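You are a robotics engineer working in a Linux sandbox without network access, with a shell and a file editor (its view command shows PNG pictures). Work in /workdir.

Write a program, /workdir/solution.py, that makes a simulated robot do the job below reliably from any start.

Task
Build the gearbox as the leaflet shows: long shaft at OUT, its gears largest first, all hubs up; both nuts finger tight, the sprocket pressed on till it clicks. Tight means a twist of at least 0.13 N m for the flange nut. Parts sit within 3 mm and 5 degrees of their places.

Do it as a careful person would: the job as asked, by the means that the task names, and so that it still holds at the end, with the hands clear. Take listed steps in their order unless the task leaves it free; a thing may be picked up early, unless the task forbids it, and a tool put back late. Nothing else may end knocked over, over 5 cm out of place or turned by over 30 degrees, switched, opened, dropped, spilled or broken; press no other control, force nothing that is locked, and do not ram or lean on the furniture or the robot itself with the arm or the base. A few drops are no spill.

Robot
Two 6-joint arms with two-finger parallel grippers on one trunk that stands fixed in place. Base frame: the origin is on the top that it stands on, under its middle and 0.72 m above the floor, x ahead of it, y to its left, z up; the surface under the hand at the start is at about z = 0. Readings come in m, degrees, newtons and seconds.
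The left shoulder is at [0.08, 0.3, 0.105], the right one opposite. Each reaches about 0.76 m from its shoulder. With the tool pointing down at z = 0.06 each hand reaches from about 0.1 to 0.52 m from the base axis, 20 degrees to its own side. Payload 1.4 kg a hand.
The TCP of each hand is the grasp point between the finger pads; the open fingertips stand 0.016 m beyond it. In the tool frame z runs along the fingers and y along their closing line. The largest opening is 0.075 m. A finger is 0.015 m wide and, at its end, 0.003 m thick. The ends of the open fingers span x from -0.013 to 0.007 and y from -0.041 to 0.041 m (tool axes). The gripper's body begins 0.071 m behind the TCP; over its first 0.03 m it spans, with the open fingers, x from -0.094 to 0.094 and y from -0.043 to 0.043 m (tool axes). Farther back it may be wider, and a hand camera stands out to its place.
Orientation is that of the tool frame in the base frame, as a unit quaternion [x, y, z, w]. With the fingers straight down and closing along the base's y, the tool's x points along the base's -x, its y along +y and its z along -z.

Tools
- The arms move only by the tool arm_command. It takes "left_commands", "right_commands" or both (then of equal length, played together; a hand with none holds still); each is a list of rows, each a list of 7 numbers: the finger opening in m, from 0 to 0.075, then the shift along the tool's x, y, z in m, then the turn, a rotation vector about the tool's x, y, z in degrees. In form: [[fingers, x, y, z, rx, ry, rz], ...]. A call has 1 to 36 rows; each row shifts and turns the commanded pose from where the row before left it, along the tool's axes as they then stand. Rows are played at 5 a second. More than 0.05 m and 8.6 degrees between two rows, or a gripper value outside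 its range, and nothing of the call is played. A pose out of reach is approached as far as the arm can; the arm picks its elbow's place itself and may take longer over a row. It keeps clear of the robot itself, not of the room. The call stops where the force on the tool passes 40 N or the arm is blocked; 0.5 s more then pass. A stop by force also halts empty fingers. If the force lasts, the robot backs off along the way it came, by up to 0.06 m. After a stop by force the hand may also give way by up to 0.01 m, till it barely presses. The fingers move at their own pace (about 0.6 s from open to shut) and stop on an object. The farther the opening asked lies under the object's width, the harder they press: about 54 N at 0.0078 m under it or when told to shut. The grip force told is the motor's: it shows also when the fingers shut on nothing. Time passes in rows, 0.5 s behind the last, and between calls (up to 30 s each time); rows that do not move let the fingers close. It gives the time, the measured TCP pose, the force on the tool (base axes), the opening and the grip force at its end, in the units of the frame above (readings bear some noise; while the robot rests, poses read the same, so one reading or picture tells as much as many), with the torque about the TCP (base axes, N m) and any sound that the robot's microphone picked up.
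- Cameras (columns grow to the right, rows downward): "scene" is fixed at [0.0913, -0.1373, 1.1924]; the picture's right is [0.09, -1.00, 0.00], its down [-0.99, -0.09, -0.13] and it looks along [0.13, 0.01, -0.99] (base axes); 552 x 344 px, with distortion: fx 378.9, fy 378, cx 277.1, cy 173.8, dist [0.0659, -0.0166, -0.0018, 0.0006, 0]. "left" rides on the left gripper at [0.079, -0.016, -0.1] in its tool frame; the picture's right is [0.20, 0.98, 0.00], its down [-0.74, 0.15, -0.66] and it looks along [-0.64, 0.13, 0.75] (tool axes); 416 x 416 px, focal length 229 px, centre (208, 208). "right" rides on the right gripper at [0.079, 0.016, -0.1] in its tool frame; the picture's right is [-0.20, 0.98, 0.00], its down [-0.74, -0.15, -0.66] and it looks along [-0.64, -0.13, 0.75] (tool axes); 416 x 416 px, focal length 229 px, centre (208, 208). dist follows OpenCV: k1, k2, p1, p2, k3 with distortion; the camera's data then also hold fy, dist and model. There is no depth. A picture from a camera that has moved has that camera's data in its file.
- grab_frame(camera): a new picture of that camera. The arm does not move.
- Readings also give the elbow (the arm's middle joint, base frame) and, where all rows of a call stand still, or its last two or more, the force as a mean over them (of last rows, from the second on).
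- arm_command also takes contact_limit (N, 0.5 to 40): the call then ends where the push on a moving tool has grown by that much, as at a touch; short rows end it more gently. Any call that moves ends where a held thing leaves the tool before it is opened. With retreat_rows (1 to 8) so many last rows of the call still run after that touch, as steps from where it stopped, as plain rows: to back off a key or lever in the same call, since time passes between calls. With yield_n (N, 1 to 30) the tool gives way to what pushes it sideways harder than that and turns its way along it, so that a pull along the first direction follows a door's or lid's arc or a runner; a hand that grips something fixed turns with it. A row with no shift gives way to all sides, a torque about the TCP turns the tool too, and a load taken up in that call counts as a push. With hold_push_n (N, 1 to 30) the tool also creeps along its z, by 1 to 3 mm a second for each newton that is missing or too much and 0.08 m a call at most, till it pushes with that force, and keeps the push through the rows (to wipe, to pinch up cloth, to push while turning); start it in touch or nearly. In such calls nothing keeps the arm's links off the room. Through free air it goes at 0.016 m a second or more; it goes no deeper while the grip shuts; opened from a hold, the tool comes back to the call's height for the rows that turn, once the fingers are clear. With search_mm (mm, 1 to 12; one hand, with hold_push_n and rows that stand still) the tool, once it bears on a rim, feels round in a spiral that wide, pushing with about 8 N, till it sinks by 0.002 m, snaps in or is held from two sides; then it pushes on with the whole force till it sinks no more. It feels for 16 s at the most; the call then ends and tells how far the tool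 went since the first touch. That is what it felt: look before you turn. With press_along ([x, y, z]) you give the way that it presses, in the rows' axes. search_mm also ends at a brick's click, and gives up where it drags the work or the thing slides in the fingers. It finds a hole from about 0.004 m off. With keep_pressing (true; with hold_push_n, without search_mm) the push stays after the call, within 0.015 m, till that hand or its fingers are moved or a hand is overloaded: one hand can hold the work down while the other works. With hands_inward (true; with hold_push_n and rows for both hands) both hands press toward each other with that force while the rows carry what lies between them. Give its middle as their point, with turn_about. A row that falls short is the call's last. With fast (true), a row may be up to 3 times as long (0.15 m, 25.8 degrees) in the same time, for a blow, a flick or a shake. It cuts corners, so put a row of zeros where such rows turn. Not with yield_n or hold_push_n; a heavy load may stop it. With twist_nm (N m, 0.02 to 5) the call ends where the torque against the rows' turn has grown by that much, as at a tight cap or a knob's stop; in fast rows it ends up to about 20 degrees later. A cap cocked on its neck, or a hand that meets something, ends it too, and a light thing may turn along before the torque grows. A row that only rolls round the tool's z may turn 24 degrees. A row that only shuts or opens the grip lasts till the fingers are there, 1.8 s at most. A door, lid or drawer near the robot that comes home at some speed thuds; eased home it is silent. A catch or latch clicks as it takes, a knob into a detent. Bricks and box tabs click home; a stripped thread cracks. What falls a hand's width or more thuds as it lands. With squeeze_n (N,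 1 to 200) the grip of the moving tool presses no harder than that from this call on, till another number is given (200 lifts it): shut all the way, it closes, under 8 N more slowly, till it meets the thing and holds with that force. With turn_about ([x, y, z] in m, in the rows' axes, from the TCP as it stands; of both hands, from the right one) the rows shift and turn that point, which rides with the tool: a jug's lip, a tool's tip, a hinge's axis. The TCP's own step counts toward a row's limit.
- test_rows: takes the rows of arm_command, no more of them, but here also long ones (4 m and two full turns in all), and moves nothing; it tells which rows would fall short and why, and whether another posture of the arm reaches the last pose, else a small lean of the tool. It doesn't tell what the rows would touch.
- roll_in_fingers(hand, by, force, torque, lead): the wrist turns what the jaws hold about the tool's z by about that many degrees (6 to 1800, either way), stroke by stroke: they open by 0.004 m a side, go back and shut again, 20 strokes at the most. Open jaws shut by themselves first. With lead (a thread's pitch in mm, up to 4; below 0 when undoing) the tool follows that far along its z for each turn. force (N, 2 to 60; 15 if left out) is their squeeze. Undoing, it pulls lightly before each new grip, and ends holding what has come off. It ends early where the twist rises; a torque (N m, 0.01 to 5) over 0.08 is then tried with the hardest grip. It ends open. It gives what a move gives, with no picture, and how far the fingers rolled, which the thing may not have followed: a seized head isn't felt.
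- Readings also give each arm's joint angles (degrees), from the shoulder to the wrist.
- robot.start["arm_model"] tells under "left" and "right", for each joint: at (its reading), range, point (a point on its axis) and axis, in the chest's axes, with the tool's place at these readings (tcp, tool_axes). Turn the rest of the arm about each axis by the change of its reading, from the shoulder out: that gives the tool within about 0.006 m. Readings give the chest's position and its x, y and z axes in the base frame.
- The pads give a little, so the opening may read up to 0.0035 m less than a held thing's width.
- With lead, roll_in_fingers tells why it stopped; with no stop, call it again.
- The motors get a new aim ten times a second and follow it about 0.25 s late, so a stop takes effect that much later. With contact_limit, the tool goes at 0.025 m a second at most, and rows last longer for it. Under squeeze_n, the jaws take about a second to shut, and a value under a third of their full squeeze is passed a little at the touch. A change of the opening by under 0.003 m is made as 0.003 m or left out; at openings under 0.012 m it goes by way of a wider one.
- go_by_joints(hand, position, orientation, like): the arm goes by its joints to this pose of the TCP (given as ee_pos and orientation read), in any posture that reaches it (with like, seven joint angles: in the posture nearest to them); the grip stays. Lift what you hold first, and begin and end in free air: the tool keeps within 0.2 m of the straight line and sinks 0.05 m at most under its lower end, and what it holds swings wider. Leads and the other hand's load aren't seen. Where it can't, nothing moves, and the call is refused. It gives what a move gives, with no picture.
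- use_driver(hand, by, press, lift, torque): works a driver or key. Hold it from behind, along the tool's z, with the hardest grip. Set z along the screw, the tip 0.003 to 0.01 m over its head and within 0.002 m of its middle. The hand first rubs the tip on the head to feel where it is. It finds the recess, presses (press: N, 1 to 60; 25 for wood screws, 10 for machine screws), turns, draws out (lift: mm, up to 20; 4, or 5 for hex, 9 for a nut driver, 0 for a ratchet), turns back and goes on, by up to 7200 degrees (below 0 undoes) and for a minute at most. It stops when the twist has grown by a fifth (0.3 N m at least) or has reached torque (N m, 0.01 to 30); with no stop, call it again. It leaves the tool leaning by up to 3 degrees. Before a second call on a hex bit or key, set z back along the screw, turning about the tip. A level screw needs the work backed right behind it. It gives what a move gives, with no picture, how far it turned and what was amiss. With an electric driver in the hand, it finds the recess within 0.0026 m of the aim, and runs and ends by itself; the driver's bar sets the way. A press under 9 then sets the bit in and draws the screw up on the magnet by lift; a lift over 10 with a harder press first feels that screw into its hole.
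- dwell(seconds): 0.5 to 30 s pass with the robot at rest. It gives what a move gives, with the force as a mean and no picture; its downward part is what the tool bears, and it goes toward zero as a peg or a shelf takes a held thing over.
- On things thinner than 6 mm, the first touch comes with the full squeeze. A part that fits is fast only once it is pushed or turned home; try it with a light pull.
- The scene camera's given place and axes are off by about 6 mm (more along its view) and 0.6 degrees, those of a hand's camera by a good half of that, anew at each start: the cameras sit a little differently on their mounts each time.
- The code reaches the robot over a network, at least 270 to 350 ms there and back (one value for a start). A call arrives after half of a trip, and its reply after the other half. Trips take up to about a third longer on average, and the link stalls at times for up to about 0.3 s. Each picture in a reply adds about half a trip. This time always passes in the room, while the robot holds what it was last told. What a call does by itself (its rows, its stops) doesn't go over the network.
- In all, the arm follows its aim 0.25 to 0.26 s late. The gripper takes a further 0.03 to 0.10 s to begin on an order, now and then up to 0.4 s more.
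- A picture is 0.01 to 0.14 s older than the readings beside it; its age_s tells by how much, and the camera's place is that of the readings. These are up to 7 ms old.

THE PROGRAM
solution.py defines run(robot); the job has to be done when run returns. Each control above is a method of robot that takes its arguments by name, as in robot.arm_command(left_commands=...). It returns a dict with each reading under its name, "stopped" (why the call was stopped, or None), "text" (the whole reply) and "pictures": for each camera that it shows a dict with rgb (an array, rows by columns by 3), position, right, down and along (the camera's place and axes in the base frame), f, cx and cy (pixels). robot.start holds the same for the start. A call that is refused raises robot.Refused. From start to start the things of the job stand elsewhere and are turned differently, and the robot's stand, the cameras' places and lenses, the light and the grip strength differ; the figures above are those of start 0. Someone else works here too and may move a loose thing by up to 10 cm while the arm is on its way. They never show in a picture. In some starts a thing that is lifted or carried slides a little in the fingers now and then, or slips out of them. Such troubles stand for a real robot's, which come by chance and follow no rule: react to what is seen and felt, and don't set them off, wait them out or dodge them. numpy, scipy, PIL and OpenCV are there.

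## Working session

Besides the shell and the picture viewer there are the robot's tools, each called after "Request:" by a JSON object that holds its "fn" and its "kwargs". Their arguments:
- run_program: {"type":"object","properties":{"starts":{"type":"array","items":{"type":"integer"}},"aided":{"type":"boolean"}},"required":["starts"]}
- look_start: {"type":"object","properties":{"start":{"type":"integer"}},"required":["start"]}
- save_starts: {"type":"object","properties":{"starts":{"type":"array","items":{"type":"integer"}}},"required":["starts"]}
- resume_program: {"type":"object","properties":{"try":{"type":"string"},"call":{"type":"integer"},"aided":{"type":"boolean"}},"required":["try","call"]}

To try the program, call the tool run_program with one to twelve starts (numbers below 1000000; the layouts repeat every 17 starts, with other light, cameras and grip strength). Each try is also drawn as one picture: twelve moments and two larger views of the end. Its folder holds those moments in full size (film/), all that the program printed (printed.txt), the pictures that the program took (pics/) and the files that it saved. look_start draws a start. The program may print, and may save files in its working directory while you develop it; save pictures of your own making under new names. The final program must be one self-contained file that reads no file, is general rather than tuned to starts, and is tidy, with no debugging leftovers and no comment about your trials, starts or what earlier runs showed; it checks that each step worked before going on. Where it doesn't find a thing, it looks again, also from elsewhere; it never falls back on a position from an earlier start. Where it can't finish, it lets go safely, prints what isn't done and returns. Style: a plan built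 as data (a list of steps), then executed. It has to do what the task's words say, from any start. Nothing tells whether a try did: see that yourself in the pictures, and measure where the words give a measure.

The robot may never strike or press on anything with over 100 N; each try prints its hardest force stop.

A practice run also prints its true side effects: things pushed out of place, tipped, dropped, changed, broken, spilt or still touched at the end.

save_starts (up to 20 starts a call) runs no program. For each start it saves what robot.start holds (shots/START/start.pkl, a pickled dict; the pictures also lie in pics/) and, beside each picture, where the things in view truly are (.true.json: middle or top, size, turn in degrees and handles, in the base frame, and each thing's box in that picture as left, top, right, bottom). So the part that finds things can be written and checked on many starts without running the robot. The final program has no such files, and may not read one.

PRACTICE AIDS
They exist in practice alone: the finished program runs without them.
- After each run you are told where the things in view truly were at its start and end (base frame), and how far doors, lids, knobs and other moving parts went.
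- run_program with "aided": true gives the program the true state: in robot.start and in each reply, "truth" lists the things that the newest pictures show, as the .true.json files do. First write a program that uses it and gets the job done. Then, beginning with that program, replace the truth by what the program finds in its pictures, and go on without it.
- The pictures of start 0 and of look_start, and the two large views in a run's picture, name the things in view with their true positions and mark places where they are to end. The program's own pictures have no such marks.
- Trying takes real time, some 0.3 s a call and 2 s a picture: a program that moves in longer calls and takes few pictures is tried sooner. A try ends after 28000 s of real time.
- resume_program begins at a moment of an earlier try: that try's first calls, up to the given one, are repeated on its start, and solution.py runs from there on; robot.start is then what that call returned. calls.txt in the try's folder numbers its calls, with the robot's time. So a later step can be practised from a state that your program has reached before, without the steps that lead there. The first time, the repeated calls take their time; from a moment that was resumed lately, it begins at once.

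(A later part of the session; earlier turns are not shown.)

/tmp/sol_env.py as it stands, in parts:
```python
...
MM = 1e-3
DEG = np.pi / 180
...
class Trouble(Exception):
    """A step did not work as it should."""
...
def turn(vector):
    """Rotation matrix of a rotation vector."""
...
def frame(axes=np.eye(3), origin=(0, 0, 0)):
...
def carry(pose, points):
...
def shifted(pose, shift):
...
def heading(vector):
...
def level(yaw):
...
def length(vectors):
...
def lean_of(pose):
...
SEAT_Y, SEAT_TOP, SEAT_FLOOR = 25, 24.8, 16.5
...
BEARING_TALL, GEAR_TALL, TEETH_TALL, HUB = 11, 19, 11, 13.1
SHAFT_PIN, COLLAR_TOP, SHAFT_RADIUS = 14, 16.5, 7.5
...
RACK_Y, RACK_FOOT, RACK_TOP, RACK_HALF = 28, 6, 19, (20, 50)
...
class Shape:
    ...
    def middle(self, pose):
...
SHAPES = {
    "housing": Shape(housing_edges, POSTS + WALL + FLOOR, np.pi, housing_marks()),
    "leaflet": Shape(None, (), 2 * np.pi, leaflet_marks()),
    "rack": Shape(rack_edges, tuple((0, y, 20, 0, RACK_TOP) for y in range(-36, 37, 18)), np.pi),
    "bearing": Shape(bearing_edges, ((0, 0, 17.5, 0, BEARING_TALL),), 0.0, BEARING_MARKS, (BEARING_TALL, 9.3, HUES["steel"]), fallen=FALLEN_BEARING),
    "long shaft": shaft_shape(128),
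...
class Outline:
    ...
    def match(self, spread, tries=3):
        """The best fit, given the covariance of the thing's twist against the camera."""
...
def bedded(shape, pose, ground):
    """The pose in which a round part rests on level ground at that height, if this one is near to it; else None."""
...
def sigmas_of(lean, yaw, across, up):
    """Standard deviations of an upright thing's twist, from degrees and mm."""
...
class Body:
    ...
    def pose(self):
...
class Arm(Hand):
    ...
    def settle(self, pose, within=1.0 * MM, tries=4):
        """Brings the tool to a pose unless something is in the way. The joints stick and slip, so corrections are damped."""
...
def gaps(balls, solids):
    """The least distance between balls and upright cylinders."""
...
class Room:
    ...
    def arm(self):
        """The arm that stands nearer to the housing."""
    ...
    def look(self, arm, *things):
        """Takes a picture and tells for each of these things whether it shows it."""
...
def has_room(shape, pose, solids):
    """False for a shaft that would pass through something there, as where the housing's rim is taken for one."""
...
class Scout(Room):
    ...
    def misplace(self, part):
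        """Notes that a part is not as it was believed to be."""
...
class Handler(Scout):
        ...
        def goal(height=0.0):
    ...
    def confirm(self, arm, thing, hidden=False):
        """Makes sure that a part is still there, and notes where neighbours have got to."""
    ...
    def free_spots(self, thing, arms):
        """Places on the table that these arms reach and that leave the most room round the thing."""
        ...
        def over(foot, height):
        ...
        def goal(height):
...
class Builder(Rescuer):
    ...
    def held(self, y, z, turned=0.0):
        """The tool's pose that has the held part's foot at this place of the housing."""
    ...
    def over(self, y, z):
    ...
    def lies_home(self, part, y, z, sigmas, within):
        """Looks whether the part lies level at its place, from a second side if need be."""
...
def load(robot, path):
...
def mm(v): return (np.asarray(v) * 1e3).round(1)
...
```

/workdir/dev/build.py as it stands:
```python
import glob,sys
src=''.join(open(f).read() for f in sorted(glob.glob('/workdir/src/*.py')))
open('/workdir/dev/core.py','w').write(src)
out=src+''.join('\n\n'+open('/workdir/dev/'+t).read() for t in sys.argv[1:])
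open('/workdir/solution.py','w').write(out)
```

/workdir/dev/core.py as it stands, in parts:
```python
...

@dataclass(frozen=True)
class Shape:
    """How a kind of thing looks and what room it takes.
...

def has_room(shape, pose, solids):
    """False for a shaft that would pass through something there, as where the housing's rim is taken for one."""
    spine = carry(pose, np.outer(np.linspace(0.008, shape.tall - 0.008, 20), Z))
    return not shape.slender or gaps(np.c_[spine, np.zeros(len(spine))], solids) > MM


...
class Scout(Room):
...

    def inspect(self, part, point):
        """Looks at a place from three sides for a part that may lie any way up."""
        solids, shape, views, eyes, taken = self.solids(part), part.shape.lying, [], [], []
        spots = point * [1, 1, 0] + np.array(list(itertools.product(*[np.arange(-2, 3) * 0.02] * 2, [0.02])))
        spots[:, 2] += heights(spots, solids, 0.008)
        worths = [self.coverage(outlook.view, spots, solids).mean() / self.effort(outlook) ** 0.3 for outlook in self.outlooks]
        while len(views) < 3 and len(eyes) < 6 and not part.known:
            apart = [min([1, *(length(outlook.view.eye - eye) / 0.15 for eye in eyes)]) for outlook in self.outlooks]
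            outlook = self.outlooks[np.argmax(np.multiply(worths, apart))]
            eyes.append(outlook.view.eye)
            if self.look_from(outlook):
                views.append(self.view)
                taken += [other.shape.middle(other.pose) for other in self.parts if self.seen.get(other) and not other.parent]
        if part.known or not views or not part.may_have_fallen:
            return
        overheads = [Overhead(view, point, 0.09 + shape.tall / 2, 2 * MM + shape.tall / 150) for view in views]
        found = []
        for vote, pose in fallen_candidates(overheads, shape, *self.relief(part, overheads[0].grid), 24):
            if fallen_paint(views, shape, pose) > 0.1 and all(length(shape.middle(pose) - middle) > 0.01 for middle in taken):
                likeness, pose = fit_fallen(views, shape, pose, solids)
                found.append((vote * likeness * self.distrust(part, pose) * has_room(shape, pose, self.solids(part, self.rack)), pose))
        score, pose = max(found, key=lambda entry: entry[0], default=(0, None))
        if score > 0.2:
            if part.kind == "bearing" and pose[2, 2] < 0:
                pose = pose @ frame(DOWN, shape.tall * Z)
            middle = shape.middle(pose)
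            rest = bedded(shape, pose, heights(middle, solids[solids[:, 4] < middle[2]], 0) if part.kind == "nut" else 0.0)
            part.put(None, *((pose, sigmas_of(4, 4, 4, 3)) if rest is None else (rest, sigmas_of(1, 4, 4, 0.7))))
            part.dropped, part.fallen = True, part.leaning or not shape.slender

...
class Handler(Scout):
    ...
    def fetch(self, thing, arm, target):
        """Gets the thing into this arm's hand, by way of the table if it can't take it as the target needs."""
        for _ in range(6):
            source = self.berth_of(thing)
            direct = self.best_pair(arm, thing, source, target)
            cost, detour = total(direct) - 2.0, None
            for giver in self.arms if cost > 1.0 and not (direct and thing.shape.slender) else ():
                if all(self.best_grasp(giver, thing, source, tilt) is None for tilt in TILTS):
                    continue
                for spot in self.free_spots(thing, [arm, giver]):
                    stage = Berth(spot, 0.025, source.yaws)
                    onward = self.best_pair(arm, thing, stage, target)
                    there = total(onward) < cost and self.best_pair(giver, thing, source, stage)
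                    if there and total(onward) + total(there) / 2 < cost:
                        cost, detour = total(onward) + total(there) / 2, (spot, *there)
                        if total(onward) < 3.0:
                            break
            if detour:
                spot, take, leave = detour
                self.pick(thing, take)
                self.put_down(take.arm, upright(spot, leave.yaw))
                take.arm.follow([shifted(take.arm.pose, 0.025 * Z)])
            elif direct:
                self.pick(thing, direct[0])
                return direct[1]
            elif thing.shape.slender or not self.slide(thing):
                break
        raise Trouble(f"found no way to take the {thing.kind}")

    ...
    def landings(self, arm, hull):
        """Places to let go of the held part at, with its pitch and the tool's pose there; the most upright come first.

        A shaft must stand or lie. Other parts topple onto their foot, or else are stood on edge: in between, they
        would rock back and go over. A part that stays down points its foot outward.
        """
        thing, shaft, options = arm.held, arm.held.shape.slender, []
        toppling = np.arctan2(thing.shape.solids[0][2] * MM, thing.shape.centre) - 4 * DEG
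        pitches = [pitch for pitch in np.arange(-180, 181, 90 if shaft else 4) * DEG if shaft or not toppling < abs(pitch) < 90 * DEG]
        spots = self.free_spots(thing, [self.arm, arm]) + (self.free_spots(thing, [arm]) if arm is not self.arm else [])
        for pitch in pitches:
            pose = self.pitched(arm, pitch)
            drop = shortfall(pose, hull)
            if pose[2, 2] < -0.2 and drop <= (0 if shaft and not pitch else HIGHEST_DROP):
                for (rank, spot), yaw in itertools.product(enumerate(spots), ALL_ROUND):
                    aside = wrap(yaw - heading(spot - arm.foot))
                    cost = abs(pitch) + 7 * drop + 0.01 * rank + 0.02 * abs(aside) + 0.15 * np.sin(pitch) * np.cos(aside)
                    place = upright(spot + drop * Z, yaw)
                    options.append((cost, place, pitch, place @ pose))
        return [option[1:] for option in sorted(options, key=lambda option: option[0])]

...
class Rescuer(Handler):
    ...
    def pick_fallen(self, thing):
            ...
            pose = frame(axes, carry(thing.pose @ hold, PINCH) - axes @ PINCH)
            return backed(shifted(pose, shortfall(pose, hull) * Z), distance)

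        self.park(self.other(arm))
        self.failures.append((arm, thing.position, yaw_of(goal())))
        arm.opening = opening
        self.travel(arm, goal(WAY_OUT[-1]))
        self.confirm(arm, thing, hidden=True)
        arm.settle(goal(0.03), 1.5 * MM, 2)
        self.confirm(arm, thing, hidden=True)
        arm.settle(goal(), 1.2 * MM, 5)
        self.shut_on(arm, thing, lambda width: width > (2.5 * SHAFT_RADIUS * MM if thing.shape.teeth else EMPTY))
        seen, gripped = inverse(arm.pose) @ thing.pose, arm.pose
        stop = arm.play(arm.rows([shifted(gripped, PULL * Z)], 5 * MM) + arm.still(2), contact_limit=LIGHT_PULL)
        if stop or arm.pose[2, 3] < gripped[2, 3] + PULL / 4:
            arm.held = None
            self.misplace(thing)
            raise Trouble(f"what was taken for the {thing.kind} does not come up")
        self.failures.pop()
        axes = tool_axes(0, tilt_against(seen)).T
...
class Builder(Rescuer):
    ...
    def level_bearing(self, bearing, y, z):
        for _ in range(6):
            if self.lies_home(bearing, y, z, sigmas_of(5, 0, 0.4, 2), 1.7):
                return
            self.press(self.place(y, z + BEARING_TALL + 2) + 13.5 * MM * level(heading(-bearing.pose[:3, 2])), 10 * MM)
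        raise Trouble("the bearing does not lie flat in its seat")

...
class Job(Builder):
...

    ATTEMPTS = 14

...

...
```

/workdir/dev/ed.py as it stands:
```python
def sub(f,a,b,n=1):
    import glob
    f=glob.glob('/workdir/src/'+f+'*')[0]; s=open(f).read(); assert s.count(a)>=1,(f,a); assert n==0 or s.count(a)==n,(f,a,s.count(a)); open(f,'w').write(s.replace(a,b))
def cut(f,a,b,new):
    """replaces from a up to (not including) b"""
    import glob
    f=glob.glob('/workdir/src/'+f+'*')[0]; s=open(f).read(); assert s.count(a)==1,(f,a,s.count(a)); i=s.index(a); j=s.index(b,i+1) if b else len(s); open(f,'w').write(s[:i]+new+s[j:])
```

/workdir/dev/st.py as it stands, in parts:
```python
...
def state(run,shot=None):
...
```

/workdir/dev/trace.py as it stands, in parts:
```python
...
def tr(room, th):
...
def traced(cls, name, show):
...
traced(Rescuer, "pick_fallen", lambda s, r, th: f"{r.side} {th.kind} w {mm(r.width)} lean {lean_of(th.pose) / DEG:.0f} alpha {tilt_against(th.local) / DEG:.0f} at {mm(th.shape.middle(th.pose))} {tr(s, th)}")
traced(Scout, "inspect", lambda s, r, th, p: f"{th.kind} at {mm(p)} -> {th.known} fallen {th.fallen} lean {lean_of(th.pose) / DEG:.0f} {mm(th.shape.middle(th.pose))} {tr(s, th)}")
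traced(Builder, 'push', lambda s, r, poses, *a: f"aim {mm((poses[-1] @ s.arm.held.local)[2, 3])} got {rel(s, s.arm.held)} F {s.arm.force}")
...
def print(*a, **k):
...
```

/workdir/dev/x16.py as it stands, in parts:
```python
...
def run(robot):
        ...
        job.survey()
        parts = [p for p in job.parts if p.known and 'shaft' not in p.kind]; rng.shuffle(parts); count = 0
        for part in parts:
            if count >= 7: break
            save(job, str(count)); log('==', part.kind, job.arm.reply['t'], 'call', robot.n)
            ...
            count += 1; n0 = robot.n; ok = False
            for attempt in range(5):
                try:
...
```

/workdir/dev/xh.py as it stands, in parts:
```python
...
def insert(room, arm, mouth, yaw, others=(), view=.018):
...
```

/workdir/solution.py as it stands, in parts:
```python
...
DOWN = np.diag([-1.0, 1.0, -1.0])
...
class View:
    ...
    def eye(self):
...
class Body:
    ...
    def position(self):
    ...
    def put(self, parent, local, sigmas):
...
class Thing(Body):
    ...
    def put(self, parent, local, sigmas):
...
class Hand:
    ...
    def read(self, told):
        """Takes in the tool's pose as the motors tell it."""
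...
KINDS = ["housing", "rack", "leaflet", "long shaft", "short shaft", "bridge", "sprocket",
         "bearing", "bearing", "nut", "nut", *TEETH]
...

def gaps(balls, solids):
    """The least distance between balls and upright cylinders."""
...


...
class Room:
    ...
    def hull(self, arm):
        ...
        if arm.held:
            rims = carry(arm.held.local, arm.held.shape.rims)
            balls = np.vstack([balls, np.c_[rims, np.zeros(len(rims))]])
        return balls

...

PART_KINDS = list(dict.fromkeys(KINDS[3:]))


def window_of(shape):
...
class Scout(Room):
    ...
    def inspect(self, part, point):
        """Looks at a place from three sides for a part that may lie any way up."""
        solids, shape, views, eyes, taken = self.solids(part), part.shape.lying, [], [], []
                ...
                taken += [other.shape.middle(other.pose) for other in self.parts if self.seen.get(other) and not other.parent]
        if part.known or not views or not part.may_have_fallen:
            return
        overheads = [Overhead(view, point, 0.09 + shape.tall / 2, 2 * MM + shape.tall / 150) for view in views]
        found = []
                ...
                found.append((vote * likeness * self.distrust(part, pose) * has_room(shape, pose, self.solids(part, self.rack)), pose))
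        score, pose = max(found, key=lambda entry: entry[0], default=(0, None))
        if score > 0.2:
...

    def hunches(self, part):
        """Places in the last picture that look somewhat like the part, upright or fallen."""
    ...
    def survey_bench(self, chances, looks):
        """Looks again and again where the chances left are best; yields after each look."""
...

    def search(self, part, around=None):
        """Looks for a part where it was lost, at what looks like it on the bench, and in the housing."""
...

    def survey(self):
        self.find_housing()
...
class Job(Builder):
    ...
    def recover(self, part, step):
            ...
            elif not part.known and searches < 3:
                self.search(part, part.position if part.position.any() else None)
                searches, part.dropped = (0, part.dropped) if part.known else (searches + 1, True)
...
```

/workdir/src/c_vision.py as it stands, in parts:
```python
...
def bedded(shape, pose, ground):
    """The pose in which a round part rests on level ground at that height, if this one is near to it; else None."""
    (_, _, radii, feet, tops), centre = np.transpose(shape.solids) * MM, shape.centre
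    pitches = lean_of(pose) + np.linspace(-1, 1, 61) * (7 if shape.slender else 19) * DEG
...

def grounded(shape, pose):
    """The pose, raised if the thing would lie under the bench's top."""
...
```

```bash
cd /workdir && pkill -f t50.py; sed -n '/^class Shape/,/^def shaft_shape/p' src/b_shapes.py; grep -n "may_have_fallen" -A3 src/d_belief.py; head -20 src/a_geometry.py; grep -n "    def solids" -A8 src/f_room.py
```

```text
class Shape:
    """How a kind of thing looks and what room it takes.

    solids are upright cylinders (x, y, radius, foot, top); period is the turn that leaves it the same;
    paint is a circle (height, radius) and the hue there, against that of the bench; fallen gives its edges when it is not upright.
    """
    edges: Callable
    solids: tuple = ()
    period: float = 0.0
    marks: np.ndarray = None
    paint: tuple = ()
    teeth: int = 0
    fallen: Callable = None

    @property
    def rims(self):
        """Points on its surface."""
        return MM * np.array([[x + radius * np.cos(angle), y + radius * np.sin(angle), z] for x, y, radius, foot, top in self.solids
                              for z in np.linspace(foot, top, 2 + int((top - foot) / 15))
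                              for angle in np.linspace(0, 2 * np.pi, int(4 + radius / 1.5), endpoint=False)])

    @property
    def lying(self):
        return replace(self, edges=self.fallen or self.edges)

    def rows(self, eye):
        """The edge points that show from an eye in its own frame."""
        rows = self.edges(eye / MM)
        return rows[~hidden_by(rows[:, :3], eye, np.reshape(self.solids, (-1, 5)) * MM)]

    def middle(self, pose):
        return carry(pose, self.tall / 2 * Z)

    @property
    def tall(self):
        return max(solid[4] for solid in self.solids) * MM

    @property
    def centre(self):
        """The height of its centre of gravity."""
        _, _, radii, feet, tops = np.transpose(self.solids) * MM
        return np.average((feet + tops) / 2, weights=radii ** 2 * (tops - feet))

    @property
    def slender(self):
        return self.tall > 0.05


def shaft_shape(tall):
102:    def may_have_fallen(self):
103-        return self.shape.fallen and (self.dropped or self.shape.slender)
104-
105-    def solids(self):
"""Builds the gearbox of the leaflet with a two-armed robot.

The arms' readings are degrees off, so every picture of a hand camera is matched
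against outline models of the fingers, the housing and the parts. One Kalman
filter learns from these matches where the things are and how each arm errs, and
all moves are planned in the true frame that results. The job itself is the
list PLAN at the end of the file.
"""
import copy
import itertools
from dataclasses import dataclass, replace
from typing import Callable

import cv2
import numpy as np
from scipy.spatial.transform import Rotation

MM = 1e-3
DEG = np.pi / 180
SIDES = ("left", "right")
74:    def solids(self, *but):
75-        return np.vstack([STAND] + [thing.solids() for thing in self.known(*but)])
76-
77-    # ----- looking
78-
79-    def weigh(self, slope, outline, least=0.45, window=None):
80-        """Matches an outline and, if enough of it is found, learns from it."""
81-        match = outline.match(slope @ self.belief.spread @ slope.T + self.MATCH_NOISE if window is None else np.diag(window ** 2))
82-        if match is None or match.count < 14:
```

```bash
cd /workdir && cat > /tmp/e4.py <<'E'
import sys; sys.path.insert(0,'/workdir/dev')
from ed import *
sub('b_shapes','''    @property
    def slender(self):''','''    @property
    def rests(self):
        """The leans at which a round part lies still on level ground."""
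        _, _, radii, feet, tops = np.transpose(self.solids) * MM
        leans = np.arange(-1, 182) * DEG
        heights = (np.outer(abs(np.sin(leans)), np.tile(radii, 2)) + np.outer(np.cos(leans), self.centre - np.r_[feet, tops])).max(1)
        return leans[1:-1][(heights[1:-1] < heights[:-2]) & (heights[1:-1] <= heights[2:])]

    @property
    def slender(self):''')
cut('c_vision','    (_, _, radii, feet, tops), centre = np.transpose','def grounded','''    lean = min(shape.rests, key=lambda lean: abs(lean - lean_of(pose)))
    rest = frame(turn(heading(pose[:3, 2]) * Z) @ turn(lean * Y))
    rest = shifted(rest, (shape.middle(pose) - shape.middle(rest)) * [1, 1, 0] + (ground - carry(rest, shape.rims)[:, 2].min()) * Z)
    near = abs(lean - lean_of(pose)) < (7 if shape.slender else 19) * DEG and length(shape.middle(rest) - shape.middle(pose)) < 6.5 * MM
    return rest if near else None


''')
cut('g_search','def has_room','@dataclass(frozen=True)\nclass Outlook','''def specks(points):
    return np.c_[points, np.zeros(len(points))]


''')
sub('g_search','''    def inspect(self, part, point):''','''    def plausibility(self, part, pose):
        """A factor against a pose that hangs in the air or passes through something, as where a rim or post is taken for a shaft."""
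        shape, solids = part.shape, self.solids(part)
        if not shape.slender:
            return 1.0 if bedded(shape, pose, 0) is not None or gaps(specks(carry(pose, shape.rims)), solids) < 5 * MM else 0.6
        spine = specks(carry(pose, np.outer(np.linspace(0.008, shape.tall - 0.008, 20), Z)))
        holes = [carry(thing.pose, np.array([0, side * y, z]) * MM) for side in (1, -1)
                 for thing, y, z in ((self.rack, RACK_Y, RACK_TOP), (self.housing, SEAT_Y, SEAT_FLOOR + BEARING_TALL))]
        stuck = length(holes - carry(pose, SHAFT_PIN * MM * Z)).min() < 12 * MM
        borne = all(min(gaps(half, solids), half[:, 2].min()) < 17 * MM for half in np.split(spine, 2))
        return float(gaps(spine, self.solids(part, self.rack)) > 2 * MM and (stuck or borne or bedded(shape, pose, 0) is not None))

    def inspect(self, part, point):''')
sub('g_search','has_room(shape, pose, self.solids(part, self.rack))','self.plausibility(part, pose)')
cut('h_handling','        A shaft must stand or lie. Other parts','        spots = self.free_spots(thing, [self.arm, arm])','''        A part is let go so that it topples onto its foot, or else as it would lie still: in between, it would rock
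        and go over. A part that stays down points its foot outward.
        """
        thing, shaft, options = arm.held, arm.held.shape.slender, []
        toppling = np.arctan2(thing.shape.solids[0][2] * MM, thing.shape.centre) - 5 * DEG
        leans = np.r_[np.arange(4 * DEG, toppling, 4 * DEG), thing.shape.rests[1:] + 2 * DEG]
''')
sub('h_handling','        for pitch in pitches:\n','        for pitch in np.r_[0, leans, -leans]:\n')
sub('h_rescue','''        arm.settle(goal(0.03), 1.5 * MM, 2)
        self.confirm(arm, thing, hidden=True)
''','''        arm.settle(goal(0.03), 1.5 * MM, 2)
        if self.look(arm, thing)[0] is False and thing.kind != "nut":  # the outline of a fallen nut is too unsure to go by
            self.misplace(thing)
            raise Trouble(f"the {thing.kind} is not where it was")
''')
sub('i_assembly','''        for _ in range(6):
            if self.lies_home(bearing, y, z, sigmas_of(5, 0, 0.4, 2), 1.7):''','''        for depth in np.linspace(10, 22, 6) * MM:
            if self.lies_home(bearing, y, z, sigmas_of(5, 0, 0.4, 2), 1.7):''')
sub('i_assembly','level(heading(-bearing.pose[:3, 2])), 10 * MM)','level(heading(-bearing.pose[:3, 2])), depth)')
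sub('j_plan','ATTEMPTS = 14','ATTEMPTS = 20')
E
python /tmp/e4.py; python dev/build.py; grep -n "np.zeros(len(\|np.c_\[.*np.zeros" src/*.py | cut -c1-170; cd dev; cat > t52.py <<'E'
from t47 import *
for k,s in SHAPES.items():
    if s.fallen: print(k,(s.rests/DEG).round(),round(np.arctan2(s.solids[0][2]*MM,s.centre)/DEG-5))
O=[o for i in (0,1) for o in pickle.load(open('/tmp/t50_%d.pkl'%i,'rb'))]
O.sort(key=lambda o:(o['run'],o['n'])); R=[]
for o in O:
    job=state(o['run'],o['idx'][-1]+1); part=job.things[o['k']]; shape=part.shape; t=o['truth']
    def right(c): return t is not None and length(shape.middle(c[2])-t[0])<.016 and abs(lean_of(c[2])/DEG-t[1])<30
    C=[(c[0]*c[1]*job.plausibility(part,c[2]),c[0]*c[1],c[2],i) for i,c in enumerate(o['C'])]
    best=max(C,key=lambda c:c[0]); g=[c for c in C if right(c)]; g=max(g,key=lambda c:c[1]) if g else None
    if best[0]>.2 and right(best): R.append(best[3])
    elif best[0]>.2 or g: print(o['run'],o['n'],'WRONG' if best[0]>.2 else 'missed','%.2f L%.0f'%(best[0],lean_of(best[2])/DEG),mm(shape.middle(best[2])),g and '%.2f->%.2f'%(g[1],g[0]))
print(len(O),'right',len(R),R)
E
python t52.py
```

```text
src/c_vision.py:30:        return np.zeros(len(points), bool)
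src/f_room.py:146:            balls = np.vstack([balls, np.c_[rims, np.zeros(len(rims))]])
src/g_search.py:14:    return np.c_[points, np.zeros(len(points))]
bearing [  0.  90. 180.] 68
long shaft [  0.  92. 180.] 2
short shaft [  0.  93. 180.] 4
nut [  0. 107. 180.] 58
sprocket [  0. 180.] 74
small red gear [  0.  90. 180.] 64
large red gear [  0.  90. 180.] 75
small yellow gear [  0.  90. 180.] 67
large yellow gear [  0.  90. 180.] 74
small blue gear [  0.  90. 180.] 68
large blue gear [  0.  90. 180.] 73
small green gear [  0.  90. 180.] 65
large green gear [  0.  90. 180.] 74
037_start22 458 missed 0.19 L95 [278.5  93.9  12.7] 0.19->0.19
037_start22 825 WRONG 0.21 L88 [583.8  31.3  16.6] None
037_start22 899 WRONG 0.22 L90 [591.9  82.4  14.7] None
037_start22 1018 WRONG 0.24 L22 [409.6 119.   81.8] None
037_start22 1027 WRONG 0.20 L90 [590.7  25.4  13.3] None
038_start19 160 missed 0.13 L29 [508.1 371.9  54.4] 0.12->0.00
038_start19 211 WRONG 0.22 L32 [395.4 163.   71.5] None
038_start19 256 WRONG 0.22 L90 [590.   51.7  14.1] None
038_start19 266 WRONG 0.24 L91 [591.3 -18.6  12.3] None
038_start19 277 WRONG 0.24 L97 [588.9 -20.   16.5] None
038_start19 353 WRONG 0.22 L51 [379.2 162.   59.9] None
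038_start19 369 WRONG 0.24 L33 [374.2 149.5  67.2] None
038_start19 385 WRONG 0.25 L12 [392.9 188.1  74.2] None
038_start19 405 WRONG 0.21 L50 [372.7 155.   60.9] None
91 right 45 [0, 0, 0, 0, 0, 0, 0, 0, 0, 0, 0, 0, 0, 0, 0, 0, 0, 2, 0, 2, 0, 0, 0, 0, 0, 0, 0, 0, 0, 1, 6, 0, 0, 0, 0, 0, 1, 1, 1, 0, 0, 0, 0, 0, 0]
```

```bash
cd /workdir/dev && python t47.py | grep -v " long\| short" | cut -c1-110 | awk '{k=$1" "$3" "$4; if(c[k]++<2) print}' | head -50
```

```text
19 446 large red  | good 0.61 in0.00 d1 | bad 0.38 in0.00 d-1 ; 0.34 in0.00 d2
19 684 small blu  | good 0.33 in0.02 d-2 | bad 0.25 in0.00 d-1 ; 0.24 in0.06 d-4
19 715 small blu  | good 0.24 in0.05 d-4 | bad 0.27 in0.03 d-4 ; 0.26 in0.00 d-1
22 58 bearing  | good 0.34 in0.00 d2 | bad 0.33 in0.00 d12 ; 0.31 in0.00 d15
22 361 small red ? | good | bad 0.25 in0.00 d15 ; 0.21 in0.03 d-5
22 382 small red ? | good | bad 0.43 in0.00 d5 ; 0.36 in0.00 d6
22 578 small blu  | good | bad 0.19 in0.24 d-5
22 591 small blu  | good | bad 0.18 in0.03 d-2 ; 0.18 in0.02 d-2
22 665 large gre  | good | bad 0.23 in0.12 d-4 ; 0.20 in0.04 d-3
22 682 large gre  | good | bad 0.21 in0.03 d-5 ; 0.21 in0.04 d-2
24 155 bearing  | good 0.66 in0.00 d1 | bad 0.36 in0.20 d-4 ; 0.34 in0.00 d-1
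24 495 small yel  | good 0.38 in0.03 d-3 | bad 0.29 in0.05 d-5 ; 0.25 in0.00 d-1
24 536 small yel  | good 0.39 in0.02 d-2 | bad 0.34 in0.02 d-4 ; 0.27 in0.00 d1
24 832 nut ? | good | bad 0.44 in0.00 d-1 ; 0.43 in0.03 d-2
24 848 nut ? | good | bad 0.46 in0.00 d-1 ; 0.46 in0.00 d1
24 906 nut  | good | bad 0.45 in0.00 d1 ; 0.44 in0.00 d2
24 934 nut  | good 0.43 in0.00 d-1 | bad 0.38 in0.00 d-1 ; 0.36 in0.00 d-1
26 70 bearing  | good 0.35 in0.00 d1 | bad 0.31 in0.30 d-5 ; 0.30 in0.23 d-5
26 94 bearing  | good 0.27 in0.03 d-3 | bad 0.26 in0.00 d4 ; 0.26 in0.00 d0
26 656 large gre  | good 0.22 in0.00 d-1 | bad 0.20 in0.00 d-1 ; 0.19 in0.00 d-1
26 781 nut ? | good | bad 0.43 in0.00 d-1 ; 0.41 in0.00 d-0
28 106 bearing  | good 0.33 in0.00 d4 | bad 0.31 in0.23 d-5 ; 0.30 in0.13 d-2
28 127 bearing  | good 0.58 in0.00 d1 | bad 0.43 in0.00 d-1 ; 0.41 in0.00 d-1
30 397 small red ? | good | bad 0.23 in0.12 d-5 ; 0.21 in0.16 d-5
30 412 small red  | good | bad 0.24 in0.05 d-2 ; 0.22 in0.07 d-5
30 602 small yel  | good 0.29 in0.03 d-2 | bad 0.25 in0.05 d-2 ; 0.25 in0.06 d-5
30 763 small blu  | good 0.31 in0.03 d-3 | bad 0.29 in0.00 d2 ; 0.28 in0.00 d2
30 851 small gre  | good 0.42 in0.05 d-5 | bad 0.26 in0.02 d-2 ; 0.26 in0.03 d-4
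30 1031 nut  | good | bad 0.49 in0.00 d71 ; 0.45 in0.00 d71
```

```bash
cd /workdir && cat > /tmp/e5.py <<'E'
import sys; sys.path.insert(0,'/workdir/dev')
from ed import *
sub('g_search','"""Looks at a place from three sides for a part that may lie any way up."""','"""Looks at a place from three sides for a part that may lie any way up; gives its possible poses with their scores."""')
sub('g_search','''        if part.known or not views or not part.may_have_fallen:
            return
''','''        if part.known or not views or not part.may_have_fallen:
            return []
''')
cut('g_search','        score, pose = max(found, key=lambda entry: entry[0], default=(0, None))','    def hunches','''        return found

    def adopt_fallen(self, part, pose):
        shape, solids = part.shape, self.solids(part)
        if part.kind == "bearing" and pose[2, 2] < 0:
            pose = pose @ frame(DOWN, shape.tall * Z)
        middle = shape.middle(pose)
        rest = bedded(shape, pose, heights(middle, solids[solids[:, 4] < middle[2]], 0) if part.kind == "nut" else 0.0)
        part.put(None, *((pose, sigmas_of(4, 4, 4, 3)) if rest is None else (rest, sigmas_of(1, 4, 4, 0.7))))
        part.dropped, part.fallen = True, part.leaning or not shape.slender

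''')
cut('g_search','    def search(self, part, around=None):','    def survey(self):','''    def leads(self, part, inspected):
        """Places to inspect for a part: where it was lost, what looks like it on the bench, and the housing."""
        around, chances = part.position, np.ones(len(self.cells))
        if around.any():
            chances = np.exp(-length(self.cells - around * [1, 1, 0]) / 0.1)
            yield from [around] + [self.housing.position] * int(length((around - self.housing.position)[:2]) < 0.14)
        for _ in self.survey_bench(chances, 22):
            if part.known:
                return
            yield from self.hunches(part)[:2] if len(inspected) < 8 else ()
        yield from carry(self.housing.pose, np.array([[0, 0, 0], [0.08, 0.07, 0], [0.08, -0.07, 0]]))

    def search(self, part):
        """Follows the leads for a lost part. Much looks faintly like a shaft, so a faint find of one counts only in the end."""
        inspected, score, pose = [], 0, None
        for point in self.leads(part, inspected):
            if all(length((point - other)[:2]) > 0.05 for other in inspected):
                inspected.append(point)
                score, pose = max([(score, pose), *self.inspect(part, point)], key=lambda entry: entry[0])
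            if part.known or score > FAINT + 0.08 * part.shape.slender:
                break
        if not part.known and score > FAINT:
            self.adopt_fallen(part, pose)

''')
sub('g_search','PART_KINDS = list(dict.fromkeys(KINDS[3:]))\n','PART_KINDS = list(dict.fromkeys(KINDS[3:]))\nFAINT = 0.2\n')
sub('j_plan','self.search(part, part.position if part.position.any() else None)','self.search(part)')
cut('g_search','def specks(points):','@dataclass(frozen=True)\nclass Outlook','')
sub('f_room','def gaps(balls, solids):','''def specks(points):
    """Points as balls with no radius."""
    return np.c_[points, np.zeros(len(points))]


def gaps(balls, solids):''')
sub('f_room','''            rims = carry(arm.held.local, arm.held.shape.rims)
            balls = np.vstack([balls, np.c_[rims, np.zeros(len(rims))]])
''','''            balls = np.vstack([balls, specks(carry(arm.held.local, arm.held.shape.rims))])
''')
s=open('/workdir/dev/trace.py').read()
i=s.index('traced(Scout, "inspect"'); j=s.index('\n',i)
s=s[:i]+'''def _best(r): return max(r, key=lambda e: e[0], default=(0, np.eye(4)))
traced(Scout, "inspect", lambda s, r, th, p: f"{th.kind} at {mm(p)} -> {th.known} fallen {th.fallen} lean {lean_of(_best(r)[1]) / DEG:.0f} score {_best(r)[0]:.2f} {mm(th.shape.middle(_best(r)[1]))} {tr(s, th)}")'''+s[j:]
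open('/workdir/dev/trace.py','w').write(s)
E
python /tmp/e5.py; grep -n "\.search(" src/*.py; python dev/build.py && python -m pyflakes solution.py 2>/dev/null; sed -i 's/if count >= 7: break/if count >= 6: break/; s/rng.shuffle(parts); count = 0/rng.shuffle(parts); parts.sort(key=lambda p: p.kind not in ("nut", "sprocket")); count = 0/; s/for attempt in range(5)/for attempt in range(6)/' dev/x16.py; python dev/build.py common.py trace.py x16.py
```

```text
src/j_plan.py:60:                self.search(part)
```

Request:
{"fn": "run_program", "kwargs": {"starts": [20,33], "aided": true}}

```text
start 20: the program ran to its end; ended at 509 s after 211 calls; force stops 0; side effects: none; picture: runs/039_start20/film.png
truly, at the start (base frame, m): ball bearing middle [0.193, 0.467, 0.006], turned -170.0 degrees; short input shaft middle [0.46, 0.338, 0.059], turned -90.0 degrees; ball bearing middle [0.466, 0.414, 0.006], turned 169.0 degrees; long output shaft middle [0.46, 0.282, 0.07], turned -90.0 degrees; small red-hubbed gear middle [0.203, 0.158, 0.01], turned -15.0 degrees; large red-hubbed gear middle [0.025, -0.108, 0.01], turned -39.0 degrees; small yellow-hubbed gear middle [0.357, 0.436, 0.01], turned -135.0 degrees; large yellow-hubbed gear middle [0.203, -0.054, 0.01], turned 179.0 degrees; large blue-hubbed gear middle [0.241, 0.377, 0.01], turned -30.0 degrees; small blue-hubbed gear middle [0.323, -0.161, 0.01], turned 129.0 degrees; large green-hubbed gear middle [0.371, 0.28, 0.01], turned -44.0 degrees; bearing bridge middle [0.128, 0.102, 0.006], turned 95.0 degrees; flange nut middle [0.246, 0.106, 0.006], turned -172.0 degrees; drive sprocket middle [0.58, -0.16, 0.008], turned -99.0 degrees; leaflet middle [0.624, 0.159, 0.133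], turned -87.0 degrees
truly, at the end (base frame, m):

start 33: the program ran to its end; ended at 740 s after 264 calls; force stops 0; side effects: none; picture: runs/039_start33/film.png
truly, at the start (base frame, m): ball bearing middle [0.411, 0.228, 0.006], turned -13.0 degrees; short input shaft middle [0.51, -0.012, 0.059], turned -90.0 degrees; ball bearing middle [0.578, 0.009, 0.006], turned 139.0 degrees; long output shaft middle [0.51, -0.068, 0.07], turned -90.0 degrees; small red-hubbed gear middle [0.421, 0.033, 0.01], turned -73.0 degrees; large red-hubbed gear middle [0.235, -0.623, 0.01], turned 137.0 degrees; small yellow-hubbed gear middle [0.341, 0.09, 0.01], turned -66.0 degrees; large yellow-hubbed gear middle [0.253, -0.421, 0.01], turned -121.0 degrees; large blue-hubbed gear middle [0.227, 0.034, 0.01], turned -59.0 degrees; small blue-hubbed gear middle [0.472, -0.602, 0.01], turned 58.0 degrees; large green-hubbed gear middle [0.425, -0.054, 0.01], turned 32.0 degrees; small green-hubbed gear middle [0.352, -0.429, 0.01], turned -15.0 degrees; bearing bridge middle [0.19, -0.162, 0.006], turned 165.0 degrees; flange nut middle [0.45, -0.402, 0.006], turned 35.0 degrees; flange nut middle [0.301, -0.506, 0.006], turned -103.0 degrees; drive sprocket middle [0.527, -0.247, 0.008], turned 63.0 degrees
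truly, at the end (base frame, m):
```

```bash
cd /workdir; for s in 20 33; do grep -E 'DROP|inspect|pick_fallen|put_down|PRINT|CRASH|^==|RESULT' runs/039_start$s/log.txt | cut -c1-175; tail -3 runs/039_start$s/printed.txt; done
```

```text
== sprocket 190.2 call 62
PRINT inject the sprocket is not where it was
  75 inspect sprocket at [ 564.8 -173.2   -0.1] -> True fallen False lean 0 score 0.00 [0.  0.  7.5] true [ 580. -160.] z[ 0. 15.] tilt 0 yaw -99.0
RESULT sprocket True calls 13 [ 568.6 -166.3   -0. ] true [ 580. -160.] z[ 0. 15.] tilt 0 yaw -99.0
== nut 231.6 call 80
NODROP nut
== nut 231.6 call 80
PRINT inject the nut is not where it was
  94 inspect nut at [239.6 104.1  -0. ] -> True fallen False lean 0 score 0.00 [0. 0. 6.] true [184.  67.] z[ 0. 12.] tilt 0 yaw -172.0
RESULT nut True calls 12 [176.   66.8  -0. ] true [184.  67.] z[ 0. 12.] tilt 0 yaw -172.0
== bearing 282.6 call 99
DROP bearing 90 [220. 480.  60.] 
  120 inspect bearing at [235.8 464.   52.9] -> True fallen False lean 0 score 0.00 [0.  0.  5.5] 
RESULT bearing True calls 12 [210.5 492.3   0. ] 
== bearing 334.1 call 125
DROP bearing 90 [300. 500.  60.] 
  148 inspect bearing at [310.7 484.8  52.8] -> True fallen False lean 0 score 0.00 [0.  0.  5.5] 
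RESULT bearing True calls 12 [290.1 514.5   0. ] 
== bridge 389.3 call 153
NODROP bridge
== large green gear 389.3 call 153
DROP large green gear 116 [360. 300. 120.] 
  178 inspect large green gear at [380.9 280.6 133.9] -> True fallen False lean 0 score 0.00 [0.  0.  9.5] 
RESULT large green gear True calls 13 [419.6 217.3  -0. ] 
== large blue gear 447.9 call 183
NODROP large blue gear
== small blue gear 447.9 call 183
DROP small blue gear 136 [ 140. -140.  140.] 
  206 inspect small blue gear at [ 143.2 -162.5  164.9] -> True fallen False lean 0 score 0.00 [0.  0.  9.5] 
RESULT small blue gear True calls 13 [ 169.7 -334.7    0. ] 
== nut 202.7 call 65
PRINT inject the nut is not where it was
  77 inspect nut at [ 302.1 -512.6   -0. ] -> True fallen False lean 0 score 0.00 [0. 0. 6.] true [ 301. -506.] z[ 0. 12.] tilt 0 yaw -103.0
RESULT nut True calls 12 [ 300.8 -511.5    0. ] true [ 301. -506.] z[ 0. 12.] tilt 0 yaw -103.0
== sprocket 241.1 call 82
PRINT inject the sprocket is not where it was
  91 inspect sprocket at [ 537.5 -261.7   -0. ] -> True fallen False lean 0 score 0.00 [0.  0.  7.5] true [ 527. -247.] z[ 0. 15.] tilt 0 yaw 63.0
RESULT sprocket True calls 12 [ 536.2 -256.3   -0. ] true [ 527. -247.] z[ 0. 15.] tilt 0 yaw 63.0
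== nut 270.4 call 96
PRINT inject the nut is not where it was
  108 inspect nut at [ 454.8 -409.6   -0. ] -> True fallen False lean 0 score 0.00 [0. 0. 6.] true [ 450. -402.] z[ 0. 12.] tilt 0 yaw 35.0
RESULT nut True calls 13 [ 455.  -410.4   -0. ] true [ 450. -402.] z[ 0. 12.] tilt 0 yaw 35.0
== bearing 302.2 call 113
NODROP bearing
== large blue gear 302.2 call 113
DROP large blue gear 129 [240.  40. 140.] 
  142 inspect large blue gear at [264.5  33.8 155.2] -> False fallen True lean 97 score 0.07 [356.   82.9  31.2] 
  156 inspect large blue gear at [415.    0.7  27.8] -> False fallen True lean 173 score 0.35 [416.8   0.9  11.1] 
  168 pick_fallen right large blue gear w 60.9 lean 177 alpha -136 at [410.4  -7.8  32.2] true [397.   2.] z[18. 41.] tilt 177 yaw 101.0
  174 put_down [280. -20.   0.] yaw 150 pitch -92 tilt 40
  182 inspect large blue gear at [282.4 -20.8   0. ] -> False fallen False lean 171 score 0.49 [320.5 -45.6  11.4] true [308. -43.] z[ 0. 19.] tilt 180 yaw 176.0
  191 pick_fallen right large blue gear w 60.5 lean 178 alpha 136 at [321.6 -51.6  30.5] true [309. -50.] z[17. 41.] tilt 177 yaw 175.0
  199 put_down [320.  -60.   24.9] yaw -15 pitch 72 tilt 65
  202 inspect large blue gear at [320.3 -58.7   0. ] -> True fallen False lean 0 score 0.00 [0.  0.  9.5] true [262. -44.] z[ 0. 19.] tilt 0 yaw 165.0
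RESULT large blue gear True calls 79 [276.8 -46.3   0.1] true [262. -44.] z[ 0. 19.] tilt 0 yaw 165.0
== large red gear 623.8 call 207
DROP large red gear 123 [180.   0. 120.] true [122. 101.] z[ 0. 19.] tilt 0 yaw 44.0
  233 inspect large red gear at [169.8  26.5 139.8] -> True fallen False lean 0 score 0.00 [0.  0.  9.5] true [122. 101.] z[ 0. 19.] tilt 0 yaw 44.0
RESULT large red gear True calls 13 [138.2 105.    0. ] true [122. 101.] z[ 0. 19.] tilt 0 yaw 44.0
== bearing 685.9 call 238
DROP bearing 90 [400. 220.  60.] 
  259 inspect bearing at [394.1 197.4  53. ] -> True fallen False lean 0 score 0.00 [0.  0.  5.5] 
RESULT bearing True calls 12 [407.5 234.9  -0. ] 
```

```bash
cd /workdir && grep -B3 "PRINT inject" runs/039_start33/log.txt | grep look | cut -c1-150; sed -n '/168 pick_fallen/,/174 put_down/p' runs/039_start33/log.txt | cut -c1-200;  python dev/rp.py 039_start33 170 175 | cut -c1-170; sed -n '/    def weigh/,/    def clearance/p' src/f_room.py
```

```text
  67 look r25 [True] nut [  -0.     0.    17.4  -94.9 -269.8    0.2] at [ 302.1 -512.8   -0. ] true [ 301. -506.] z[ 0. 12.] tilt 0 yaw -103.0
  70 look r26 [False] nut [  -0.     0.    17.4  -94.9 -269.7    0.2] at [ 302.1 -512.6   -0. ] true [ 301. -506.] z[ 0. 12.] tilt 0 yaw -103.0
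  84 look r28 [False] sprocket [ -0.    0.1  -8.1 134.1 -12.    0.3] at [ 537.5 -261.7   -0. ] true [ 527. -247.] z[ 0. 15.] tilt 0 yaw 63.0
  98 look r30 [True] nut [   0.     0.1   32.1   55.5 -161.8    0.3] at [ 454.9 -409.6   -0. ] true [ 450. -402.] z[ 0. 12.] tilt 0 yaw 35.0
  100 look r31 [False] nut [   0.     0.1   32.1   55.5 -161.8    0.3] at [ 454.8 -409.6   -0. ] true [ 450. -402.] z[ 0. 12.] tilt 0 yaw 35.0
  168 pick_fallen right large blue gear w 60.9 lean 177 alpha -136 at [410.4  -7.8  32.2] true [397.   2.] z[18. 41.] tilt 177 yaw 101.0
  171 look r46 [True] large blue gear [ 108.4  -27.5  112.4 -137.9  223.9   43.8] at [271.6 -18.   43.2] true [266. -23.] z[-7. 78.] tilt 92 yaw -122.0
  174 put_down [280. -20.   0.] yaw 150 pitch -92 tilt 40
170 arm_ {'right': 3} ree_pos=[0.2607 -0.0117 0.0568] rF=[0.0 0.5 -2.1] rwidth=0.0609 rg=54.0 rq=[79.0 32.7 0.0 97.8 67.3 132.1 -69.8]
171 grab {'camera': 'right'} 
172 arm_ {'right': 2} ree_pos=[0.2619 -0.0106 0.0523] rF=[-0.1 1.8 -2.5] rwidth=0.0609 rg=53.7 rq=[78.0 30.6 0.0 99.5 64.1 129.0 -73.2]
173 arm_ {'right': 5} ree_pos=[0.2633 -0.0113 0.0515] rF=[-1.7 2.4 2.2] rwidth=0.0609 rg=53.9 rq=[78.0 30.4 0.0 100.5 62.9 129.9 -73.7]
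174 arm_ {'right': 3} ree_pos=[0.2641 -0.0113 0.0502] rF=[-1.0 -0.4 0.5] rwidth=0.0749 rg=0.1 rq=[77.9 30.5 0.0 100.7 62.3 130.0 -73.6]
175 arm_ {'right': 6} ree_pos=[0.2337 0.0034 0.1015] rF=[0.3 -2.9 -0.9] rwidth=0.0749 rg=0.1 rq=[83.5 29.5 0.0 90.9 77.6 130.3 -66.8]
    def weigh(self, slope, outline, least=0.45, window=None):
        """Matches an outline and, if enough of it is found, learns from it."""
        match = outline.match(slope @ self.belief.spread @ slope.T + self.MATCH_NOISE if window is None else np.diag(window ** 2))
        if match is None or match.count < 14:
            return None
        if match.score > least * match.count / (match.count + 10) and match.share > least:
            self.belief.update(slope, self.MATCH_NOISE, match.information, match.target)
            return True
        return False

    def picture(self, arm):
        view = View(self.robot.grab_frame(camera=arm.side)["pictures"][arm.side])
        arm.read_camera(view)
        view.pose = arm.camera.pose
        if arm.width > 0.02 and not arm.held:
            slope = arm.slope() - lever(arm.pose[:3, 3] - arm.camera.position) @ arm.camera.slope()
            self.weigh(slope, Outline(view, Shape(finger_edges(arm.width / MM)), arm.pose, [], masked=False), 0.6)
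            view.pose = arm.camera.pose
        view.hide_gripper(arm.pose, arm.width)
        return view

    def sight(self, arm, view, thing, window=None):
        """Whether the thing is where it is believed to be; None if the view can't tell."""
        view.pose = arm.camera.pose
        view, shape = (view.coarser(thing.shape, thing.pose), thing.shape.lying) if thing.leaning else (view, thing.shape)
        outline = Outline(view, shape, thing.pose, self.solids(thing))
        return self.weigh(thing.slope_against(arm.camera), outline, window=window)

    def look(self, arm, *things):
        """Takes a picture and tells for each of these things whether it shows it."""
        self.view = self.picture(arm)
        others = [thing for thing in self.known(self.leaflet) if length(thing.position - arm.camera.position) < 0.38]
        self.seen = {thing: self.sight(arm, self.view, thing) for thing in dict.fromkeys([self.housing, *things, *others])}
        self.view.pose = arm.camera.pose
        return [self.seen[thing] for thing in things]

    # ----- getting about

    def leaflet_gaps(self, points):
        """Until the leaflet is found, all behind the housing counts as taken."""
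        if not self.leaflet.known:
            return LEAFLET_ZONE - carry(inverse(self.housing.pose), points)[..., 0]
        x, y, z = np.moveaxis(carry(inverse(self.leaflet.pose), points), -1, 0)
        before = z * np.sin(LEAFLET_LEAN) - x * np.cos(LEAFLET_LEAN)
        return np.max([before, abs(y) - LEAFLET_HALF * MM, z - LEAFLET_TALL * MM, x - 0.2], 0)

    def wall_gaps(self, points):
        return BENCH_BACK * MM - carry(inverse(self.housing.pose), points)[..., 0]

    def leeway(self, arm, pose):
        """About how far the robot is from stopping the arm for meeting itself, the stand or the other arm at rest."""
        own = arm.guarded(pose)
        return min(apart(own[:-8], np.vstack([GUARDED_MAST, self.idle[self.other(arm)]])),
                   apart(own[:len(GUARDED_HAND)], np.vstack([own[-8:], GUARDED_PLINTH + [*arm.foot, 0]])))

    def clearance(self, arm, pose, hull, solids):
```

```bash
cd /workdir && python - <<'E'
import glob,re
rows=[]
for f in sorted(glob.glob('runs/0*/log.txt')):
    L=open(f).read().split('\n'); last=None
    for i,l in enumerate(L):
        m=re.match(r'\s+\d+ pick_fallen (\w+) (.*?) w ',l)
        if m: last=m[2]
        m=re.match(r'\s+\d+ put_down \[(.*?)\] yaw \S+ pitch (\S+) tilt (\d+)',l)
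        if m and abs(int(m[2]))>10 and last:
            pre=re.search(r'tilt (\d+)',L[i-1]); post=None
            for k in L[i+1:i+22]:
                if 'put_down' in k: break
                if last in k and re.search(r'true .* tilt (\d+)',k): post=re.search(r'true .* tilt (\d+)',k)[1]; break
            rows.append((last.replace(' gear','').replace('red','').replace('blue','').replace('green','').replace('yellow','').strip(),abs(int(m[2])),pre and pre[1],round(float(m[1].split()[2])),post))
from itertools import groupby
for k,g in groupby(sorted(rows,key=lambda r:(r[0],r[1])),key=lambda r:r[0]):
    print(k,' '.join(f"{r[1]}({r[2]})d{r[3]}>{r[4]}" for r in g))
E
```

```text
bearing 20(101)d9>90 28(150)d10>None 36(142)d9>180 40(50)d0>0
large 72(70)d25>0 76(78)d7>0 84(0)d0>0 92(92)d0>180
long shaft 90(90)d0>92 90(89)d0>92 90(86)d0>92
nut 36(33)d13>0 84(89)d0>97 92(92)d0>101 92(87)d0>101 92(93)d0>180 92(92)d0>179 92(94)d0>101
short shaft 90(93)d0>93 90(85)d0>93 90(92)d0>93 90(88)d0>93 90(84)d0>93
small 16(17)d0>0 24(30)d35>0 36(None)d15>None 56(None)d6>180 60(61)d25>0 64(None)d33>None 64(58)d0>0 64(78)d21>180 72(None)d13>None 72(75)d11>0 72(77)d11>0 80(86)d0>180 84(82)d1>180 84(85)d0>180 84(87)d0>180 88(None)d0>None 88(None)d0>None 88(89)d0>90 92(None)d0>None 92(86)d0>180 92(97)d0>179 92(98)d0>180 92(98)d0>180 92(98)d0>179 92(97)d0>179 92(99)d0>180 92(99)d0>179 92(98)d0>180 92(99)d0>180 92(100)d0>180 92(98)d0>179 92(94)d0>180 92(98)d0>179 92(98)d0>179 92(95)d0>180 92(98)d0>180 92(94)d0>180 92(91)d0>179 92(94)d0>180 92(94)d0>179 92(101)d0>179 92(95)d0>179 92(97)d0>180 92(98)d0>180 92(98)d0>180 92(98)d0>180 92(97)d0>179 92(97)d0>180 92(98)d0>180 92(98)d0>180 92(97)d0>180 92(97)d0>179 92(98)d0>179 92(98)d0>180 92(96)d0>180 92(99)d0>None 104(153)d0>180 116(92)d7>179 132(None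)d0>None
```

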